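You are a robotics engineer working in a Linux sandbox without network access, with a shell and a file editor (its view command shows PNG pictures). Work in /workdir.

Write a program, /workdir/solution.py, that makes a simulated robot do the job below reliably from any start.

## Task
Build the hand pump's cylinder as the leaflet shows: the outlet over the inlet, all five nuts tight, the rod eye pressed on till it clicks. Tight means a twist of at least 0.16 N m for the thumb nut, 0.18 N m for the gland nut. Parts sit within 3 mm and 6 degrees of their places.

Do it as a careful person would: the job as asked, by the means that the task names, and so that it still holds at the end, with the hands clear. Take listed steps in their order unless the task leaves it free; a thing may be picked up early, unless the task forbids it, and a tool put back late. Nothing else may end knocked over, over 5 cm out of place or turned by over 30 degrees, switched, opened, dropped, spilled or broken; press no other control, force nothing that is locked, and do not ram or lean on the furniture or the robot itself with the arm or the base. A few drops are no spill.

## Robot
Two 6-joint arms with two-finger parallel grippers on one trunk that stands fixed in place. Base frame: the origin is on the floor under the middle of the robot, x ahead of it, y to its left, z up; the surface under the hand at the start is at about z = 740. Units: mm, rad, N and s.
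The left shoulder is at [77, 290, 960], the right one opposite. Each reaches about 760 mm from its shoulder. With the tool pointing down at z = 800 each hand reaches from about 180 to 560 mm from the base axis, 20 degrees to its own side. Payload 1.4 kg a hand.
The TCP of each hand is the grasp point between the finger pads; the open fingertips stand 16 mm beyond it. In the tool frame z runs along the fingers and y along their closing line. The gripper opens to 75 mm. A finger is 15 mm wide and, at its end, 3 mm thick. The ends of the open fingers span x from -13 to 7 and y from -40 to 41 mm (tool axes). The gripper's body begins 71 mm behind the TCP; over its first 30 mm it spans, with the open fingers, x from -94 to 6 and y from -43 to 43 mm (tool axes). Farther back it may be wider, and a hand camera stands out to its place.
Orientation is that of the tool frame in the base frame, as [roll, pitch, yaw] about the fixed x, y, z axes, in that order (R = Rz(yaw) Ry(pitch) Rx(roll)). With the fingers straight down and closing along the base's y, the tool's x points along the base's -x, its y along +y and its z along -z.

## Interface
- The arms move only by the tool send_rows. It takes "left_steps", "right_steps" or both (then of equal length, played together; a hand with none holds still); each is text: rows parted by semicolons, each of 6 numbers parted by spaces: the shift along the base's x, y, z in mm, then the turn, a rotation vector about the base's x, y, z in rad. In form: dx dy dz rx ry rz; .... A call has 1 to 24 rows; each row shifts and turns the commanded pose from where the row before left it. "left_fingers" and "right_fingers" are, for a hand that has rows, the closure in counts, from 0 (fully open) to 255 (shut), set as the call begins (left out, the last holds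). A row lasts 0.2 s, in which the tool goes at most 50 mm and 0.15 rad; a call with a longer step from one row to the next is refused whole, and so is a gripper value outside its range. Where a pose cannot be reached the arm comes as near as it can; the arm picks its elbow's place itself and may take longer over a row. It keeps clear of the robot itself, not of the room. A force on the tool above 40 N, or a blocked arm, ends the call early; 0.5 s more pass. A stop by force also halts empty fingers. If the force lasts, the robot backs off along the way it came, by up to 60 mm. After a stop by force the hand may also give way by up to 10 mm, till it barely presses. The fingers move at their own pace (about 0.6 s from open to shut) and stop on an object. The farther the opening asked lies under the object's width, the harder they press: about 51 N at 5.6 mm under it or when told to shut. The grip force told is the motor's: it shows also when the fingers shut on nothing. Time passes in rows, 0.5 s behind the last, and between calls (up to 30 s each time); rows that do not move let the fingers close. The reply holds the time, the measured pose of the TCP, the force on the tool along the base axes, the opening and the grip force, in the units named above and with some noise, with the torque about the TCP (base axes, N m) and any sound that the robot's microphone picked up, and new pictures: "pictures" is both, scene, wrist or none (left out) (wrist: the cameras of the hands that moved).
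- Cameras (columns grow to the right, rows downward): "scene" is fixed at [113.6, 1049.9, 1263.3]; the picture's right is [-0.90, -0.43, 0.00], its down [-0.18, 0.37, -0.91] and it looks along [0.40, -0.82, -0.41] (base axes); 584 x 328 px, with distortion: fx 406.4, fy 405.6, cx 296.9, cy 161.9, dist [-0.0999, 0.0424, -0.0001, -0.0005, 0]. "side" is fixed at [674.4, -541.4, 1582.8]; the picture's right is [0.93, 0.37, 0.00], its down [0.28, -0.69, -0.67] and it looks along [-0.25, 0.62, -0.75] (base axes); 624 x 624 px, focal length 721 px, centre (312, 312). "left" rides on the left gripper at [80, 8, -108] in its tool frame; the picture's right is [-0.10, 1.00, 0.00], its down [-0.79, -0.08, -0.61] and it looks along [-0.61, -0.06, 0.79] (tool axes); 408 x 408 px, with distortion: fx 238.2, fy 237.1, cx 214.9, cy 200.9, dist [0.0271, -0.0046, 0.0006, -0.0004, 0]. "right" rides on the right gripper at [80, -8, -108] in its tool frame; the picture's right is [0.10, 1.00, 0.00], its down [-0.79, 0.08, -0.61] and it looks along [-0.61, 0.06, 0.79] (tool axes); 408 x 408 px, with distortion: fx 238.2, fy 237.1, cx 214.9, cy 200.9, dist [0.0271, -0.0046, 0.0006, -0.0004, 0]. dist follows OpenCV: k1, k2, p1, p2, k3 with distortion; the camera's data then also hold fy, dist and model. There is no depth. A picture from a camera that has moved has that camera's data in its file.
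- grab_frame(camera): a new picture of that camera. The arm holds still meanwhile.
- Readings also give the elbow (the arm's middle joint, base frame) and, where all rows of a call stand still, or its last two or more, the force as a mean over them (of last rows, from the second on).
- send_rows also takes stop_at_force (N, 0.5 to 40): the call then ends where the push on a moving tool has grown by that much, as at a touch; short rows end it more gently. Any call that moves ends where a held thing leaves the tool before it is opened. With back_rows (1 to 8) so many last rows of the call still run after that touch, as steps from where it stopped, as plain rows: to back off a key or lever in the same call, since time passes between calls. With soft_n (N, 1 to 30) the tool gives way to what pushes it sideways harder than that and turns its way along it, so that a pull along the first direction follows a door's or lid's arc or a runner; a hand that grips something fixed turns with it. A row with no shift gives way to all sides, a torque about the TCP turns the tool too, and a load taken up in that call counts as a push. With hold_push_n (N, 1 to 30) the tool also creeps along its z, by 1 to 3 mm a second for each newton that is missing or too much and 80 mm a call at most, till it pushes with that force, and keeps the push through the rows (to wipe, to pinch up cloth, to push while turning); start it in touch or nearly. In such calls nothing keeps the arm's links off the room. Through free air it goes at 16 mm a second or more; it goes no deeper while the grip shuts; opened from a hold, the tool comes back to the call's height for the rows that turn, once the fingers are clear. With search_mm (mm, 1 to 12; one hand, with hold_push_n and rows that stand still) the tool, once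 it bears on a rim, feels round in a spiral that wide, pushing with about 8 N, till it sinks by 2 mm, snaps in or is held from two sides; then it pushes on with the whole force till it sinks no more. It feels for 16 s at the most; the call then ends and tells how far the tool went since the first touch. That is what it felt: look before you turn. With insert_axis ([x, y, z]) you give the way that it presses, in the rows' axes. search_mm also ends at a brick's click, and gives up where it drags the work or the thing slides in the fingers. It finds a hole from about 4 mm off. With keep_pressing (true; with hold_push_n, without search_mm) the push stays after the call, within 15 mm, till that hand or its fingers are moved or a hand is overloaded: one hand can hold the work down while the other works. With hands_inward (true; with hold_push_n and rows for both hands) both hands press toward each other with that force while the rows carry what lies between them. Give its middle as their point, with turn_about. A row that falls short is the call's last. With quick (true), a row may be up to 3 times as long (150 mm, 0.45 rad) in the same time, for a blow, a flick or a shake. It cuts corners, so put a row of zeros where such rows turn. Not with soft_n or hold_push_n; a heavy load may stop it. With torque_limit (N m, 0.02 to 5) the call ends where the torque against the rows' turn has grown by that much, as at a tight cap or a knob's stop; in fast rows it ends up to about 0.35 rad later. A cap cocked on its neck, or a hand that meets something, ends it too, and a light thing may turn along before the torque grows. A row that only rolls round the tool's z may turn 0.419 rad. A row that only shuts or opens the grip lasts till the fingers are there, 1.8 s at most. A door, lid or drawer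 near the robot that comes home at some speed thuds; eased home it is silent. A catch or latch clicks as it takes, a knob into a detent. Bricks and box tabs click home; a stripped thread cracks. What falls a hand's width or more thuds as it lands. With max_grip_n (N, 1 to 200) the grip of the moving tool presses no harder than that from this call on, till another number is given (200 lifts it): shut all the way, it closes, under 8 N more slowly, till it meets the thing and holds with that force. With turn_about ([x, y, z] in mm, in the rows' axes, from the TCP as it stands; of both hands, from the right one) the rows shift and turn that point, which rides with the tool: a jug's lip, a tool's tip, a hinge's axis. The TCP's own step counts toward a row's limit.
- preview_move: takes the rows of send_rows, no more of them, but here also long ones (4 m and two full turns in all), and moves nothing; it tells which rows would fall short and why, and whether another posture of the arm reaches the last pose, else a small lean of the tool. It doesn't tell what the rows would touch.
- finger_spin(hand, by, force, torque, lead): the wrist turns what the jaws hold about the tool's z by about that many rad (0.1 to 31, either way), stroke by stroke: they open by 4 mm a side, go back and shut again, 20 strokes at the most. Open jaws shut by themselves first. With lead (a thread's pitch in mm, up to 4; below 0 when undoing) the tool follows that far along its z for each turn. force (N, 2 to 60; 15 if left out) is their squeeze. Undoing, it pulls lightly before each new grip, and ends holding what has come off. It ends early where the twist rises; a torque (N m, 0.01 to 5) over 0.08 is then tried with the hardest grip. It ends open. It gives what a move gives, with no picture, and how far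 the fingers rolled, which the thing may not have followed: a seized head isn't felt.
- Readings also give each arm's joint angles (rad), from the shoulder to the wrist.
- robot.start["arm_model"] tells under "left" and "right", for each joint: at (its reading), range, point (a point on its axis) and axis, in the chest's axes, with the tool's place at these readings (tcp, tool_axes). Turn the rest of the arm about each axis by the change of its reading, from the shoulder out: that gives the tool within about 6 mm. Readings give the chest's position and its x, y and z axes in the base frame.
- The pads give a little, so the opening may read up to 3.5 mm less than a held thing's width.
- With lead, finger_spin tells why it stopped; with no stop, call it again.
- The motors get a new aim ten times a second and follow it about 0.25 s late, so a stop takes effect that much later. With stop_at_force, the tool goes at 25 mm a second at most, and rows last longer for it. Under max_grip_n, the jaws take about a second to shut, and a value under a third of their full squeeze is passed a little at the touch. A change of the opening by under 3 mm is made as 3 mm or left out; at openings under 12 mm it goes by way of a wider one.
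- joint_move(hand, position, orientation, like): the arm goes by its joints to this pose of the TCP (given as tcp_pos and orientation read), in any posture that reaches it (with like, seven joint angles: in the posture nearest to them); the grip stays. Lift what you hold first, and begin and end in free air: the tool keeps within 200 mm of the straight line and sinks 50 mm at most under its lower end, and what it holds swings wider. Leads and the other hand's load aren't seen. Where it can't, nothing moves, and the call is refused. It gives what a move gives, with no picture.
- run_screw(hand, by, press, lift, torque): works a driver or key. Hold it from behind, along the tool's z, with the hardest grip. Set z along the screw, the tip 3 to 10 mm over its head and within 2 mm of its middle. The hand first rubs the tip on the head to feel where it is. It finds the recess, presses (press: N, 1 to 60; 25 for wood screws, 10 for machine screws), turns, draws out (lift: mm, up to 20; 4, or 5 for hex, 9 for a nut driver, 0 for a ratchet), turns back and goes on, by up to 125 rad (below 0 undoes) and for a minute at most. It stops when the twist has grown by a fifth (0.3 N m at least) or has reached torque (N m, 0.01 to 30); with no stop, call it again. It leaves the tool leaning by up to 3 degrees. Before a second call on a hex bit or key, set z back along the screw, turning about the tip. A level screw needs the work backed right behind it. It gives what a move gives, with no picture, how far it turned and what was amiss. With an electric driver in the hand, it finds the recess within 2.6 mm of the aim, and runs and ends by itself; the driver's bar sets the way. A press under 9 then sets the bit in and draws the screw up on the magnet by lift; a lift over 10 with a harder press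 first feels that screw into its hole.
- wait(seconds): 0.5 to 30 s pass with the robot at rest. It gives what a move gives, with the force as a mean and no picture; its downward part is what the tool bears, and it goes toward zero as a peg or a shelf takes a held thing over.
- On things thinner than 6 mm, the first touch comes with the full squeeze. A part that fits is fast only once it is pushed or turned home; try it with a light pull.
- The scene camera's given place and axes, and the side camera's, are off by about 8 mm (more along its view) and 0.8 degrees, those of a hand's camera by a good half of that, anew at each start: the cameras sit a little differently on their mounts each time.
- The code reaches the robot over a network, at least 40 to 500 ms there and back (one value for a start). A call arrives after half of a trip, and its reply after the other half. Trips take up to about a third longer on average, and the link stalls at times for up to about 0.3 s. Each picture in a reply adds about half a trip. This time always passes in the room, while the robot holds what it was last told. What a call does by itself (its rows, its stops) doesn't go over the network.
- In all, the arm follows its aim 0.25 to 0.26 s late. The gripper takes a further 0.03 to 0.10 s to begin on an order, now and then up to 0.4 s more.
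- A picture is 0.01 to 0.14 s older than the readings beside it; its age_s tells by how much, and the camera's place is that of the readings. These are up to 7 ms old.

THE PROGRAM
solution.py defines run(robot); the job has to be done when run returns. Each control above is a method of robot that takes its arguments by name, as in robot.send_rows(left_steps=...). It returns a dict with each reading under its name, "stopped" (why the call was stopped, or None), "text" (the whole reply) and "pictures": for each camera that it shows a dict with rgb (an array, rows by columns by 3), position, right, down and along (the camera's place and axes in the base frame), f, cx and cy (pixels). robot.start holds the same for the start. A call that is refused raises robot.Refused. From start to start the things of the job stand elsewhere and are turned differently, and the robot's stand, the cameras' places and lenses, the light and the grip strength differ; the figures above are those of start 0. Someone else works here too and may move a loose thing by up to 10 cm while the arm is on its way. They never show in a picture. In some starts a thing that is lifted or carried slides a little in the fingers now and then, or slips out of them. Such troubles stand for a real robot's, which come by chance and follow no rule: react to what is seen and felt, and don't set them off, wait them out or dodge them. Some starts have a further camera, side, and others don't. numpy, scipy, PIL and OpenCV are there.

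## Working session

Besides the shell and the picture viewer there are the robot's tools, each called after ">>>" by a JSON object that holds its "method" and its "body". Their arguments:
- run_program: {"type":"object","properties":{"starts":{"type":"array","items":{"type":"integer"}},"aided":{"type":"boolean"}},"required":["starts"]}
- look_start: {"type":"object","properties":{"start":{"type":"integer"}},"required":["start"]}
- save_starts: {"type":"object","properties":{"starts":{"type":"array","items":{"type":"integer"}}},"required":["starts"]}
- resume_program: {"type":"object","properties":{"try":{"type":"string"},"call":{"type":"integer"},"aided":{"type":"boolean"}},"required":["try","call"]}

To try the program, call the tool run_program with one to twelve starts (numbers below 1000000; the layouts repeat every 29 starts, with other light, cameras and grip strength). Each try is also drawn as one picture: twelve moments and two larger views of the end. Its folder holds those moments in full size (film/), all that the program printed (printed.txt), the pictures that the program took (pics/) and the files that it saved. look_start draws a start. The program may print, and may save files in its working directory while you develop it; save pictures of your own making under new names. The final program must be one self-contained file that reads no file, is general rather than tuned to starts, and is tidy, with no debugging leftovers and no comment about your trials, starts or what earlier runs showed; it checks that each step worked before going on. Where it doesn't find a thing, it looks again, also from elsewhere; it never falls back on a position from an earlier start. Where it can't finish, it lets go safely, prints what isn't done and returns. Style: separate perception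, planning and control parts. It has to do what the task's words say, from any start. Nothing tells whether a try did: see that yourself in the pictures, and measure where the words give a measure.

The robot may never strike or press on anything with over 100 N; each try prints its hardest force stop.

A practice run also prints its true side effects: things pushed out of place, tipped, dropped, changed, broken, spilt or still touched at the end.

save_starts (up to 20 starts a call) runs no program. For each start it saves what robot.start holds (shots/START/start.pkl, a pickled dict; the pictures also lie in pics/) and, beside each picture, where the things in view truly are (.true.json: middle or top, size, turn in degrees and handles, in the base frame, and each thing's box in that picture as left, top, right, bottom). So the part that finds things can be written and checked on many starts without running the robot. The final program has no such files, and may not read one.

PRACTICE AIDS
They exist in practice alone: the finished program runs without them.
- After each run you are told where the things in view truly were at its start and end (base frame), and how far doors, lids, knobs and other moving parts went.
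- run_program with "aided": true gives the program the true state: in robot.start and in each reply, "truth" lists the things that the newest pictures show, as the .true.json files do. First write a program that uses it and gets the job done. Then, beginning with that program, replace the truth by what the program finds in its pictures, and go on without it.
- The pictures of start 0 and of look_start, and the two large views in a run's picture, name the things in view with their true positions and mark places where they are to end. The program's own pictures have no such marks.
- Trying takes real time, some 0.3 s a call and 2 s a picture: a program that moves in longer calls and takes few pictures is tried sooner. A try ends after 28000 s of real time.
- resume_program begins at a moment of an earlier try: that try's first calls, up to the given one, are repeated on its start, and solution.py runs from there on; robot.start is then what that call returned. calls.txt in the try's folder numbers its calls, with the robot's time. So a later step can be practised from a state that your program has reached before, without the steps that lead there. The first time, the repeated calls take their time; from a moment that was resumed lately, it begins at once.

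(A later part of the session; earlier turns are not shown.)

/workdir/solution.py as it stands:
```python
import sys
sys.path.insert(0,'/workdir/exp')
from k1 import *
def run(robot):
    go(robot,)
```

```bash
cd /workdir; ls; wc -l src/*.py; cat shim.sh; cat exp/full.py; cat exp/mock.py
```

```text
exp
old
pics
runs
shim.sh
shots
solution.py
src
start0
truth.py
v
   221 src/a_geometry.py
   262 src/b_models.py
   500 src/c_estimate.py
   329 src/d_detect.py
   431 src/e_plan.py
   184 src/f_control.py
   284 src/g_hands.py
   467 src/h_task.py
  2678 total
#!/bin/sh
# usage: shim.sh module "args"
printf "import sys\nsys.path.insert(0,'/workdir/exp')\nfrom $1 import *\ndef run(robot):\n    go(robot,$2)\n" > /workdir/solution.py
"""runs the builder with logging and checkpoints; RESUME=(path) to go on from one"""
from lib import *
import lib,traceback,resource
cv2.setNumThreads(1)
class Spy:
    def __init__(s,robot): s.r=robot;s.start=robot.start;s.n=0;s.Refused=robot.Refused;s.truth=[];s.clock=0;s.pics=0
    def __getattr__(s,name):
        f=getattr(s.r,name)
        def call(**k):
            o=f(**k);s.n+=1;s.clock=o.get('clock',s.clock);s.pics+=len(o.get('pictures') or {})
            if o.get('truth'): s.truth=true_things(o['truth'])
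            extra=[l for l in o['text'].split('\n') if l and not l.startswith(('left_','right_','chest','clock','stops so','left joints allow','right joints allow','truth'))]
            if extra: lib.log(f'[{s.n}]',' | '.join(extra)[:200])
            if os.path.exists('/workdir/STOP') or os.path.exists('STOP'): raise KeyboardInterrupt
            return o
        return call
SPY=[None];LOG=[None]
def log(*a):
    t=' '.join(str(np.round(x,2) if isinstance(x,(float,np.ndarray,np.floating)) else x) for x in a).replace('np.float64','').replace('np.float32','')
    LOG[0].write(f'{SPY[0].n:4d} {t}\n');LOG[0].flush()
BAD=[0,5]
def say(*a):
    log('!!',*a);print(f'[{SPY[0].n}]',*a);BAD[0]+=1
    if BAD[0]==BAD[1]: raise SystemExit
import fcntl,ctypes,contextlib
LIBC=ctypes.CDLL('libc.so.6')
@contextlib.contextmanager
def slot(n=4):
    while True:
        for i in range(n):
            f=open(f'/tmp/slot{i}','w')
            try: fcntl.flock(f,fcntl.LOCK_EX|fcntl.LOCK_NB)
            except OSError: f.close();continue
            try: yield
            finally: LIBC.malloc_trim(0);f.close()
            return
        import select;select.select([],[],[],2)
lib.log=log;lib.print=say
def save(job,k):
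    keep={}
    for h,a in job.arms.items():
        keep[h]=a.robot,a.reply,a.view._maps;a.robot=None;a.reply={k:v for k,v in a.reply.items() if k!='pictures'};a.view._maps=None
    room=job.world.table_room;job.world.table_room=np.float16(room);sm={h:a.view.smooth for h,a in job.arms.items()}
    for a in job.arms.values(): a.view.smooth=None
    pickle.dump((SPY[0].n,k,job),open(f'ck_{SPY[0].n}.pkl','wb'));job.world.table_room=room
    for h,a in job.arms.items(): a.robot,a.reply,a.view._maps=keep[h];a.view.smooth=sm[h]
def load(path):
    n,k,job=pickle.load(open(path,'rb'));job.world.table_room=np.float64(job.world.table_room)
    for a in job.arms.values(): a.view.smooth=cv2.GaussianBlur(a.view.rgb.astype(np.float32),(0,0),.6)
    for t in job.world.things: t.shapes,t.surface=SHAPES[t.kind],SURFACE[t.kind]
    return n,k,job
_take=Arm.take
def take(self,reply):
    _take(self,reply)
    if self.hand in (reply.get('pictures') or {}):
        W=self.world;p={k:v for k,v in reply['pictures'][self.hand].items() if k!='rgb'}
        pickle.dump((SPY[0].n,self.hand,p,tuple(self.view.reading),{h:a.values.copy() for h,a in W.arms.items()},[(t.kind,W.pose_of(t),t.carrier if isinstance(t.carrier,str) else None,self.fits.get(t) and self.fits[t][3:]) for t in W.things],[t for _,_,t in SPY[0].truth]),open('views.pkl','ab'))
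Arm.take=take
def truly(job,kind,p):
    T=[(norm(origin(P)[:2]-p[:2]),t) for k,P,t in SPY[0].truth if k==kind]
    if not T: return ''
    t=min(T,key=lambda x:x[0])[1];return f"z{t['foot_top_z'][0]-740:.0f}"+(f" tilt{t['tilt']}" if t['tilt']>1 and kind!='ball' else '')
def go(robot,resume=None,last=99,hook=None,hang=0):
    if hang and int(robot.start['left_tcp_pos'][0]*10)%hang==0:
        _at=Fitting.pose_at;print('hang');d=about(EZ,robot.start['left_tcp_pos'][1]*7)@EX*3
        Fitting.pose_at=lambda s,z:shifted(_at(s,z),d*(s.thing.kind=='barrel seal' and z>80))
    spy=SPY[0]=Spy(robot);LOG[0]=open('log.txt','w');out=[];t0=time.time()
    try:
        if resume:
            spy.n,k,job=load(resume)
            for a in job.arms.values(): a.robot=spy
            a=job.arms['left'];a.take({k:v for k,v in robot.start.items() if k!='pictures'});a.hold_here()
        else:
            job=Builder(spy);k=0
            with slot(): job.survey()
            out.append(f'survey@{spy.n} missing {job.world.missing()}')
            for t in job.world.things: log('have',t.kind,job.world.middle_of(t),int(np.degrees(tilt_of(t.local))),t.score)
            save(job,0)
        if hook: return hook(job)
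        steps=job.steps()
        while k<min(last,len(steps)):
            verb,f,a=steps[k];log('=====',k,verb,a,spy.clock);BAD[0]=0;job.attempt(f,*a);k+=1;save(job,k);LIBC.malloc_trim(0);th=job.fitted.get((a+(None,))[:2]) or job.fitted['head',None]
            out.append(f"{verb[0] if verb!='fit' else a[0].replace('thumb ','').replace('barrel seal','seal').replace('gland ','g')}@{spy.n} {truly(job,th.kind,origin(job.world.pose_of(th)))}".strip())
        job.withdraw();out.append('END')
    except Mishap as e: say('Stopped',e);job.withdraw()
    except (SystemExit,KeyboardInterrupt): pass
    except BaseException: log(traceback.format_exc());print(traceback.format_exc()[-700:])
    finally: print(', '.join(out),f't={spy.clock} pics={spy.pics} real={time.time()-t0:.0f} cpu={time.process_time():.0f} mem={resource.getrusage(0).ru_maxrss//1000}')
"""runs all steps on a blind ideal robot, to catch errors of code"""
import full,lib,sys
from full import *
class Fake:
    Refused=KeyError
    def __init__(s,job): s.job=job;s.T={h:a.aim for h,a in job.arms.items()};s.w={h:75. for h in SIDE};s.start={};s.rows=0
    def reply(s,stop=None):
        o={'text':'','stopped':stop,'clock':s.rows*.2}
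        for h in SIDE: o.update({h+'_tcp_pos':origin(s.T[h]),h+'_orientation':Rotation.from_matrix(axes(s.T[h])).as_euler('xyz'),h+'_grip_width':s.w[h],h+'_force':[0,0,0],h+'_wrist_torque':[0,0,0]})
        return o
    def send_rows(s,**k):
        W=s.job.world;stop=None
        for h in SIDE:
            for r in k.get(h+'_steps','').split(';'):
                if r: s.T[h]=nudged(s.T[h],np.array(r.split(),float));s.rows+=1
            if h+'_fingers' in k:
                s.w[h]=75*(1-k[h+'_fingers']/255)
                if s.w[h]==0:
                    tip=apply(W.pose_of(h),10*EZ);t=min((t for t in W.things if t.kind in GRIPS and ('nut' in t.kind or not isinstance(t.carrier,Thing))),key=lambda t:abs(norm(apply(W.pose_of(t),GRIPS[t.kind].point[2]*EZ)-tip)-{'foot':48,'barrel seal':25}.get(t.kind,0)));s.w[h]=GRIPS[t.kind].width;s.t=t
        if 'torque_limit' in k:
            if s.t.local[2,3]>W.the('head').local[2,3]+NUT_SEATS[s.t.kind]: s.t.local=shifted(s.t.local,-.9*EZ)
            else: stop='the torque grew';s.T['left']=s.last
        s.last=s.T['left'];s.rows+=4
        o=s.reply(stop)
        if stop: o['text']='commanded pose is now the measured'
        if any(t.kind=='eye' and W.pose_of(t)[2,3]<935 and W.pose_of(t)[2,3]>925 for t in W.held_by('left')): o['text']='heard: click'
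        return o
n,k,job=load(sys.argv[1]);W=job.world
if len(W.arms['left'].values)==36:
    N=World(MOUNTS);N.readings,N.fixtures,N.table_room,N.pegs=W.readings,W.fixtures,W.table_room,W.pegs
    for h in SIDE: N.arms[h].values[:36]=W.arms[h].values;job.arms[h].world=N;job.arms[h].model=N.arms[h]
    for t in W.things: N.add(t.kind,t.local,1,.01)
    job.world=job.planner.world=job.finder.world=N;job.strictness=1
spy=SPY[0]=Spy(Fake(job));LOG[0]=open('/tmp/mocklog.txt','w');Arm.sees=lambda s,t:True;lib.load_friction=lambda h,q:0*q;lib.STIFFNESS=STIFFNESS*1e3;World.choose=lambda *a:None
for a in job.arms.values(): a.robot=spy;a.lead*=0
for verb,f,a in job.steps()[k:]:
    job.attempt(f,*a);print(verb,a[0],spy.n,int(spy.clock),end='; ')
job.withdraw()
```

```bash
cd /workdir; cat src/h_task.py
```

```text
# ======================================================================================
# Control: fitting a part and turning a nut
# ======================================================================================


class Fitting:
    """Brings the part that the main hand holds over the pump down into its place."""

    def __init__(self, hands, thing, goal):
        self.hands, self.world, self.arm, self.thing = hands, hands.world, hands.arms[MAIN], thing
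        self.foot, self.seat = self.world.the("foot"), SEATS[thing.kind]
        self.place = goal  # in the foot's frame

    def pose_at(self, z):
        """The part's pose in the foot's frame; one that goes on the piston's rod first aims at that rod's end."""
        point = origin(self.place)
        if self.seat.above > PISTON_TOP and z > self.seat.entries[0] - 4:
            point = apply(self.world.the("piston").local, 2 * MIDDLE["piston"])
        return pose(point * [1, 1, 0] + z * EZ, axes(self.place))

    def tool(self, z):
        return self.foot.local @ self.pose_at(z) @ inverse(self.thing.local)

    def height(self):
        return (inverse(self.foot.local) @ self.world.pose_of(self.thing))[2, 3]

    def offset(self):
        """How far the part is beside its way down."""
        return origin(self.world.pose_of(self.thing)) - origin(self.foot.local @ self.pose_at(self.height()))

    def touching(self, motion, *arguments, **options):
        """Makes a motion in which the part may bear on the pump, and looks at where both then are."""
        world = self.world
        world.loosen(self.thing, 0.15, 0.005, 0.005)
        world.loosen(self.foot, [0.1, 0.1, 0], 0, 0.001)
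        stopped = motion(*arguments, look=True, **options)
        T = inverse(self.foot.local) @ self.world.pose_of(self.thing)  #DBG
        log("    ", motion.__name__, origin(T), np.degrees(T[:2, 2]).round(1), self.arm.reply[MAIN + "_force"], self.arm.width, stopped or "")
        self.hands.check_hold(self.arm, self.thing)
        if stopped:
            raise Mishap(f"the {self.thing.kind} was stopped on its way in: {stopped}")

    def wander(self, radius):
        """Slides the part round in a spiral on what it rests on, turning it to and fro if it is not round."""
        angle = self.hands.planner.random.uniform(0, 7) + np.arange(22.0)
        reach = np.r_[np.linspace(0.5, radius, 21), 0]
        spin = reach * np.sin(0.7 * angle) / 150 * (self.thing.kind in KEYED)
        motions = np.c_[reach[:, None] * (about(EZ, angle) @ EX), spin[:, None] * EZ]
        path = self.arm.reachable(nudged(self.tool(self.height() - 1.5), motions))
        self.touching(self.arm.drive, path, free=False, force=1.5)

    def sight_rod(self):
        """Finds the end of the piston's rod, which is free to lean, before the held part hides it."""
        piston = self.world.the("piston")
        self.world.place(piston, pose(SEATS["piston"].rest * EZ), [0.3, 0.3, 0.6], 0.007, 0, self.foot)
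        self.arm.line(self.tool(PISTON_TOP + 28), 8.0, look=True, free=False)
        self.world.place(piston, piston.local, 0.03, 0.0006, 0, self.foot)
        log("    rod", apply(piston.local, 2 * MIDDLE["piston"]))

    def aim(self, z, aside):
        """Brings the part to a height, ready to go on down; gives the shift of the commands that this needs."""
        arm, bias = self.arm, aside
        for attempt in range(9):
            arm.line(self.tool(z + 10), 7.0, free=False)
            arm.poise(shifted(self.tool(z + 10), bias), shifted(self.tool(z - 2), bias))
            arm.line(shifted(self.tool(z), bias), 5.0, look=True)
            self.hands.check_hold(arm, self.thing)
            miss = self.offset() - aside
            log("    miss", miss, self.height() - z)
            if norm(miss) < 0.75 + 0.15 * attempt:
                break
            bias = bias - np.clip(miss + min(self.height() - z, 0) * EZ, -2.5, 2.5) / (1.5 + attempt / 2)
        return bias * [1, 1, 0]

    def enter(self, entry, sink=2.0):
        """Aims the part just above a rod's end or an opening, then tries and feels round; gives whether it went on.

        Later tries are made nearer to the camera and farther from it, for it judges that direction least well.
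        """
        arm = self.arm
        for tries, shift in enumerate((0, 0, 1.3, -1.3, 2.4, -2.4)):
            if self.thing.kind in ("disc", "head") and entry > ROD_TOP:
                self.sight_rod()
            bias = self.aim(entry + 3, shift * unit(arm.tool()[:3, 0] * [1, 1, 0]))
            self.touching(arm.line, shifted(self.tool(entry - 3.5), bias), 3.0, free=False)
            if self.thing.kind == "barrel" and self.height() > entry + 3.6:  # it stands on the seal
                return False
            if self.height() > entry - 2:
                force = min(self.seat.push, 4 + 3 * tries, 13)
                self.touching(arm.press, [self.tool(entry - 3)] * 6, -force * EZ, 1.0)
            for radius in (1.6, 2.4 + 0.2 * tries):
                if self.height() > entry - 2:
                    self.wander(radius)
            if norm(self.offset()) < 9 and self.height() < entry - (sink if norm(self.offset()) < 2.3 else 2):
                return True
        return False

    def push(self, goal, margin=2.5):
        """Pushes the part down to a height or a snap, harder while it stays behind; gives whether it got there."""
        force, step, stalls, self.arm.heard = 0.0, 8.0, 0, ""
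        for _ in range(30):
            z = self.height()
            if self.thing.kind == "eye" and any(sound in self.arm.heard for sound in ("snap", "click")):
                return True
            if z < goal + 0.8 or stalls > 1:
                break
            to = max(z - step, goal - 1)
            poses = [self.tool(level) for level in np.r_[np.linspace(z, to, 5), to]]
            self.touching(self.arm.press, poses, -force * EZ, 1.0)
            gone = z - self.height()
            log("       force", force)
            stalls += gone < 0.5 and force >= self.seat.push * (0.45 if z < goal + margin else 1)
            force = np.clip(force + np.clip(0.5 * (self.height() - to) + 3 * (gone < 1), -5, 6), 0, self.seat.push)
            step = np.clip(2 * gone, 2, 20)
        return self.height() < goal + margin

    def feel_rod_end(self):
        """The height that is read when a nut lies on its rod's end, off the middle."""
        aside = 4 * self.arm.tool()[:3, 1]
        self.arm.line(shifted(self.tool(ROD_TOP + 10), aside), 6.0, free=False)
        self.touching(self.arm.line, shifted(self.tool(ROD_TOP - 3), aside), 3.0, free=False)
        first = self.height()
        self.touching(self.arm.press, [shifted(self.tool(first - 1), aside)] * 6, -2 * EZ, 1.0)
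        return min(self.height() + 0.2, (first + self.height()) / 2)

    def lever_seal(self, low_side):
        """Lowers the barrel's rim into the loop of the hanging seal, and pushes the seal's high side off the boss."""
        arm, planner, spins = self.arm, self.hands.planner, np.radians(np.arange(-90, 91, 15))
        places = pose(origin(self.place), about(EZ, spins) @ axes(self.place))
        q = planner.joints(MAIN, shifted(self.foot.local @ places @ inverse(self.thing.local), 16 * low_side + 17 * EZ))
        able = np.flatnonzero(joint_room(q) > 0.1)
        if len(able):
            room = np.minimum(planner.clearance(MAIN, q[able], arm.width), 5) - abs(spins[able])
            self.place = places[able[room.argmax()]]
            log("    lever", low_side, room.max())
        arm.line(shifted(self.tool(80), 16 * low_side), 10.0)
        self.hands.descend(arm, lambda: shifted(self.tool(60), 16 * low_side), 16, 1.5, 3, True, 2.0)
        self.touching(arm.line, shifted(self.tool(BOSS_TOP + 1.5), 16 * low_side), 3.0, free=False)
        self.touching(arm.line, shifted(self.tool(BOSS_TOP + 1.5), -3 * low_side), 1.2, free=False)
        arm.rise(20, 8.0, free=False)

    def start_barrel(self):
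        """Gets the barrel on the boss, once the seal is seen to lie round that."""
        seal, place = self.world.the("barrel seal"), self.place
        for _ in range(8):
            self.arm.line(self.tool(80), 10.0, look=True, free=False)
            self.world.choose(self.arm.view, seal, SEAL_POSES, 1.0, 0.05)
            if tilt_of(seal.local) > 0.35:
                self.lever_seal(unit(self.world.pose_of(seal)[:3, 2] * [1, 1, 0]))
            elif self.place is not place:
                self.place = place
            elif self.enter(BOSS_TOP):
                return True
        return False

    def insert(self):
        seat, kind, arm = self.seat, self.thing.kind, self.arm
        if kind in DROPPED:
            z = self.place[2, 3]
            arm.line(self.tool(z + 16), 8.0, look=True, free=False)
            self.hands.descend(arm, lambda: self.tool(z), 16, 0.4 if z > 80 else 2.2, 16, True, 2.0)
            return self.hands.check_hold(arm, self.thing)
        if kind == "thumb nut":
            started = self.enter(self.feel_rod_end(), 0.9)
        else:
            started = self.start_barrel() if kind == "barrel" else all(self.enter(entry) for entry in seat.entries)
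        if not started:
            raise Mishap(f"the {kind} does not go on")
        if kind in ("gland seal", "buffer"):
            arm.set_grip(0, 35)
            self.push(seat.release)  # the next part takes it the rest of the way
        elif kind == "eye":
            if not self.push(seat.release - 12) and self.height() > seat.release + 1:
                raise Mishap("the eye does not click home")
        elif kind != "thumb nut":
            for radius in np.arange(1.2, 3.5, 0.3):
                if self.push(seat.release, 14 if kind == "piston" else 2.5):
                    return
                self.wander(radius)
            raise Mishap(f"the {kind} does not go down")

    def release(self):
        """Lets go, and draws the hand up clear of the pump."""
        arm, thing, z = self.arm, self.thing, self.height()
        falls = self.seat.rest < self.seat.release or thing.kind == "piston"
        if thing.kind not in DROPPED:
            arm.line(arm.tool(), free=False)
        arm.set_grip(release_opening(thing.kind))
        if thing.kind == "ball":
            self.place = pose()
        self.world.place(thing, self.pose_at(self.seat.rest if falls else z), [0.4, 0.4, 1.5], 0.006, 0.02, self.foot)
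        if thing.kind == "barrel seal":
            self.world.loosen(thing, [1, 1, 4], 0.2)
        if thing.kind == "head":
            piston = self.world.the("piston")
            self.world.place(piston, pose(piston.local[2, 3] * EZ), [0.3, 0.3, 1], 0.002, 0, self.foot)
        tips = apply(arm.tool(), 16 * EZ)[2] - TABLE
        arm.rise(max(self.seat.above, z + 2 * MIDDLE[thing.kind][2] + 14) - tips, 8.0, look=True, free=False)
        fit = arm.fits.get(thing)  #DBG
        log("  released", fit and (fit.quality.round(2), fit.surprise.round(1), fit.count), origin(thing.local))

    def run(self):
        try:
            self.insert()
        except Mishap:
            self.arm.rise(max(5.0, self.seat.above - self.height()), 8.0, free=False)
            raise
        self.release()


class Spanner:
    """Turns a nut that sits on its thread with the main hand's fingers, stroke by stroke."""

    def __init__(self, hands, nut):
        self.hands, self.world, self.arm, self.nut = hands, hands.world, hands.arms[MAIN], nut
        self.grip, self.opening = GRIPS[nut.kind], GRIPS[nut.kind].width + 9
        yaws, best = heading(MAIN, self.world.middle_of(nut)) + np.radians(np.arange(-130, 131, 5.0)), (0,)
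        for self.pitch in np.radians([0, 10, 20]):
            q = hands.planner.joints(MAIN, self.tool(yaws))
            able = joint_room(q) > 0.04
            able[able] = hands.planner.clearance(MAIN, q[able], self.opening, [nut]) > 3
            stretch = yaws[largest_patch(able)]
            if len(stretch) > best[0] + 3:
                best = len(stretch), self.pitch, stretch[-1], stretch[0]
        if best[0] < 8:
            raise Mishap(f"no room to turn the {nut.kind}")
        _, self.pitch, self.first, self.last = best
        log("  spanner", self.pitch, self.first - self.last)

    def tool(self, yaw, rise=0.0):
        point = apply(self.world.pose_of(self.nut), self.grip.point) + np.asarray(rise)[..., None] * EZ
        return pose(point, tool_axes(yaw, self.pitch)) @ pose([0.5, 0, self.grip.depth - 17])

    def yaw(self):
        closing = self.arm.tool()[:3, 1]
        middle = (self.first + self.last) / 2
        return middle + wrap(np.arctan2(closing[1], closing[0]) - np.pi / 2 - middle)

    def swing(self, to, step, opening, lead=0.0, force=0.0, **options):
        """Sets the fingers, then rolls the hand round the nut; it sinks by the lead for each turn."""
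        arm, start = self.arm, self.yaw()
        turned = (to - start) * np.r_[np.linspace(0, 1, 2 + int(abs(to - start) / step))[1:], 1]
        commands = arm.led(arm.reachable(self.tool(start + turned, lead * turned / (2 * np.pi))))[0]
        commands -= force * jacobian(MAIN, commands[-1])[2] / 1000 / STIFFNESS
        return arm.send(np.vstack([joints_for(MAIN, arm.aim), commands]), opening, quick=step > 0.14, **options)

    def __enter__(self):
        self.hands.travel(MAIN, self.tool(self.first, 45), opening=self.opening, look=True)
        self.hands.descend(self.arm, lambda: self.tool(self.first), 25, 1.0)
        return self

    def __exit__(self, *error):
        self.arm.set_grip(self.opening)
        self.world.loosen(self.world.the("foot"), [0.5, 0.5, 0], 0, 0.02)
        self.arm.rise(45, 8.0, look=True, free=False)

    def stroke(self, angle, step, squeeze, force, twist):
        """Grips the nut and turns it, then goes back open; gives how far it turned if the twist stopped it."""
        arm, world, start = self.arm, self.world, self.yaw()
        world.loosen(self.nut, [0.05, 0.05, 0.6], 0.003)
        world.loosen(world.the("head"), 0.03, 0.002)
        world.loosen(world.the("foot"), [0.1, 0.1, 0], 0, 0.005)
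        arm.set_grip(0, squeeze)
        if not self.hands.holds(arm, self.nut.kind):
            raise Mishap(f"the {self.nut.kind} is not between the fingers")
        foot = world.the("foot").local  #DBG
        stopped = self.swing(max(self.last, start - angle), step, None, 1.0, force, torque_limit=twist)
        turned = start - self.yaw()
        slipped = arm.reply[MAIN + "_wrist_torque"][2] > twist + 0.11
        torque = arm.reply[MAIN + "_wrist_torque"], arm.reply[MAIN + "_force"], arm.width  #DBG
        arm.set_grip(self.opening)
        if stopped:
            world.loosen(world.the("foot"), [1, 1, 0], 0, 0.03)
        self.swing(self.first, 0.4, None, look=True)
        log("    stroke", self.nut.local[2, 3], turned, *torque, (stopped or "")[-30:], motion_between(foot, world.the("foot").local)[[0, 1, 5]], np.degrees(world.the("head").local[:2, 2]))
        return turned if "torque" in (stopped or "") else 0.0 if slipped else None

    def run_down(self, goal):
        """Spins the nut down to a height with a light grip, bearing on it until its thread has caught."""
        start = self.nut.local[2, 3]
        for count in range(30):
            height = self.nut.local[2, 3]
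            if height < goal + 0.3:
                return
            force = 0 if count > 1 and height < start - 1.5 else 2.5 + count / 3
            if self.stroke(np.inf, 0.4, 14, force, 0.14) is not None and self.nut.local[2, 3] < goal + 2:
                return
        raise Mishap(f"the {self.nut.kind} does not run down")

    def tighten(self, twist):
        """Turns the nut on by less than a turn; gives whether it soon withstood the twist."""
        turned = self.stroke(2.3, 0.11, 35, 8.0, twist)
        if turned is None:
            self.stroke(2.3, 0.11, 35, 8.0, twist)
        return turned is not None and turned < 0.9


# ======================================================================================
# The task
# ======================================================================================

TWIST = {"thumb nut": 0.16, "gland nut": 0.18}  # N m
SPARE_TWIST = 0.07
NUT_SEATS = {"thumb nut": HEAD_PLATE, "gland nut": 27.0}  # over the head's underside
CROSSWISE = (0, 2, 1, 3)


class Builder(Hands):
    """Follows the leaflet, step by step; a step that goes wrong is tried again after a fresh look."""

    def __init__(self, robot):
        super().__init__(robot)
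        self.fitted, self.site_limit = {}, 3.0

    def empty_hands(self):
        for hand, arm in self.arms.items():
            for thing in self.world.held_by(hand):
                self.check_hold(arm, thing)
                self.put(thing, self.planner.refuges(thing, hand))
                thing.misses = 2  # it may not be lying as was thought

    def tidy(self):
        """Puts down what is still held, and finds again what is no longer where it was."""
        world = self.world
        self.empty_hands()
        if not world.every("foot"):
            self.search()
        if not world.every("foot"):
            raise Mishap("the foot was not found")
        if world.the("foot").misses > 1:
            self.find_foot()
        for thing in world.loose():
            if thing.misses > 1:
                log("  gone", thing.kind)
                self.last_seen = world.middle_of(thing)
                world.remove(thing)
        if self.last_seen is not None:
            near, self.last_seen = self.last_seen, None
            self.search(near)

    def attempt(self, step, *arguments):
        for _ in range(9):
            try:
                self.tidy()
                self.place_foot()
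                return step(*arguments)
            except Mishap as mishap:
                print(f"{mishap}.")
        raise Mishap("a step failed too often")

    def place_foot(self):
        """Draws the foot to where the main hand reaches over it, after clearing its way."""
        planner, foot, arm = self.planner, self.world.the("foot"), self.arms[MAIN]
        for _ in range(12):
            if planner.site_cost(origin(foot.local)) <= self.site_limit:
                return
            in_the_way = planner.choose_site()
            log("site", planner.site, [thing.kind for thing in in_the_way])
            if in_the_way:
                self.move(in_the_way[0])
            elif planner.site is None:
                self.site_limit = planner.site_cost(origin(foot.local)) + 8
            else:
                grasp = planner.towing_grasp()
                self.close_on(foot, grasp)
                start, way = arm.tool(), (planner.site - origin(foot.local)) * [1, 1, 0]
                arm.rise(3, 3.0, free=False, force=-3.0)
                aim = way + 3 * EZ
                for _ in range(3):
                    arm.line(shifted(start, aim), 7.0, free=False, force=-3.0)
                    short = (origin(start) + way - origin(arm.tool())) * [1, 1, 0]
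                    log("  tow", motion_between(shifted(start, way), arm.tool()), arm.reply[MAIN + "_force"], arm.width)
                    if norm(short) < 6 or not self.holds(arm, "foot"):
                        break
                    aim = aim + short * min(1, 25 / norm(short))
                arm.press([shifted(start, way - short)] * 7, np.zeros(3), 1.0)
                foot.local = shifted(foot.local, (origin(arm.tool()) - origin(start)) * [1, 1, 0])
                self.world.loosen(foot, [8, 8, 0], 0, 0.2)
                self.site_limit, planner.site = planner.site_cost(planner.site) + 8, None
                arm.set_grip(grasp.opening)
                arm.rise(grasp.rise + 15, 8.0, free=False)
                self.find_foot()

    def fetch(self, kind, place):
        """Gets a part of this kind into the main hand, held so that it can go to its place."""
        world = self.world
        for _ in range(8):
            if not any(thing.kind == kind for thing in world.loose()):
                self.search()
            things = [thing for thing in world.loose() if thing.kind == kind]
            if not things:
                raise Mishap(f"no {kind} was found")
            thing = min(things, key=lambda thing: reach_of(MAIN, origin(thing.local)) + 200 * tilt_of(thing.local))
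            if self.move(thing, self.planner.seat_goals(kind, place)):
                return thing
        raise Mishap(f"the {kind} could not be brought to the pump")

    def sits(self, thing):
        """Whether the hand's camera shows a part in its place, at once or from other sides."""
        arm, eyes, point = self.arms[MAIN], [], self.world.middle_of(thing)
        while not arm.sees(thing) and len(eyes) < 3:
            eyes.append(origin(self.world.camera_of(arm.view)))
            self.view_from(*self.planner.viewpoint(point, eyes, [MAIN], self.lowest()))
            fit = arm.fits.get(thing)  #DBG
            log("  sits", fit and (fit.quality.round(2), fit.surprise.round(1), fit.count), origin(thing.local))
        return arm.sees(thing)

    def install(self, kind, number=None):
        world, place = self.world, np.zeros(3) if number is None else ROD_PLACES[number]
        thing = self.fetch(kind, place)
        if kind == "ball":
            thing.local = pose(apply(thing.local, MIDDLE[kind]) + MIDDLE[kind], FINGERS_DOWN)
        into_foot = inverse(world.the("foot").local)
        goal = self.carry(thing, self.planner.seat_goals(kind, place))
        Fitting(self, thing, into_foot @ goal.pose).run()
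        if not self.sits(thing):
            self.lose(thing, "is not in its place")
        self.fitted[kind, number] = thing

    def run_down(self, kind, number=None):
        """Leaves a nut a little short of its seat, so that it does not pull the head askew."""
        with Spanner(self, self.fitted[kind, number]) as spanner:
            spanner.run_down(self.world.the("head").local[2, 3] + NUT_SEATS[kind] + 1.6)

    def tighten(self, kind, numbers=(None,)):
        """Goes round the nuts, turning each a little, until all in a row are found tight."""
        tight = 0
        for number in 10 * numbers:
            with Spanner(self, self.fitted[kind, number]) as spanner:
                tight = tight + 1 if spanner.tighten(TWIST[kind] + SPARE_TWIST) else 0
            if tight == max(len(numbers), 2):
                return
        raise Mishap(f"a {kind} does not get tight")

    def steps(self):
        """The leaflet's steps: what each does, the method that does it, and its arguments."""
        steps = [("fit", self.install, (kind,)) for kind in ("ball", "barrel seal", "barrel", "piston", "disc", "head")]
        for number in CROSSWISE:
            steps += [("fit", self.install, ("thumb nut", number)), ("run down", self.run_down, ("thumb nut", number))]
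        steps += [("tighten", self.tighten, ("thumb nut", CROSSWISE)), ("fit", self.install, ("gland seal",)),
                  ("fit", self.install, ("gland nut",)), ("run down", self.run_down, ("gland nut",)),
                  ("tighten", self.tighten, ("gland nut",))]
        return steps + [("fit", self.install, (kind,)) for kind in ("buffer", "eye")]

    def withdraw(self):
        """Leaves the hands empty and clear of the work."""
        for action, arguments in [(self.empty_hands, ())] + [(self.park, (hand,)) for hand in SIDE]:
            try:
                action(*arguments)
            except Mishap as mishap:
                print(f"{mishap}.")


def run(robot):
    builder = Builder(robot)
    steps = builder.steps()
    try:
        builder.survey()
        while steps:
            builder.attempt(steps[0][1], *steps[0][2])
            steps.pop(0)
    except (Mishap, robot.Refused) as problem:
        print(f"Stopped: {problem}.")
    builder.withdraw()
    print("Not done: " + ", ".join(f"{verb} {arguments[0]}" for verb, _, arguments in steps) if steps else "The cylinder is built.")
```

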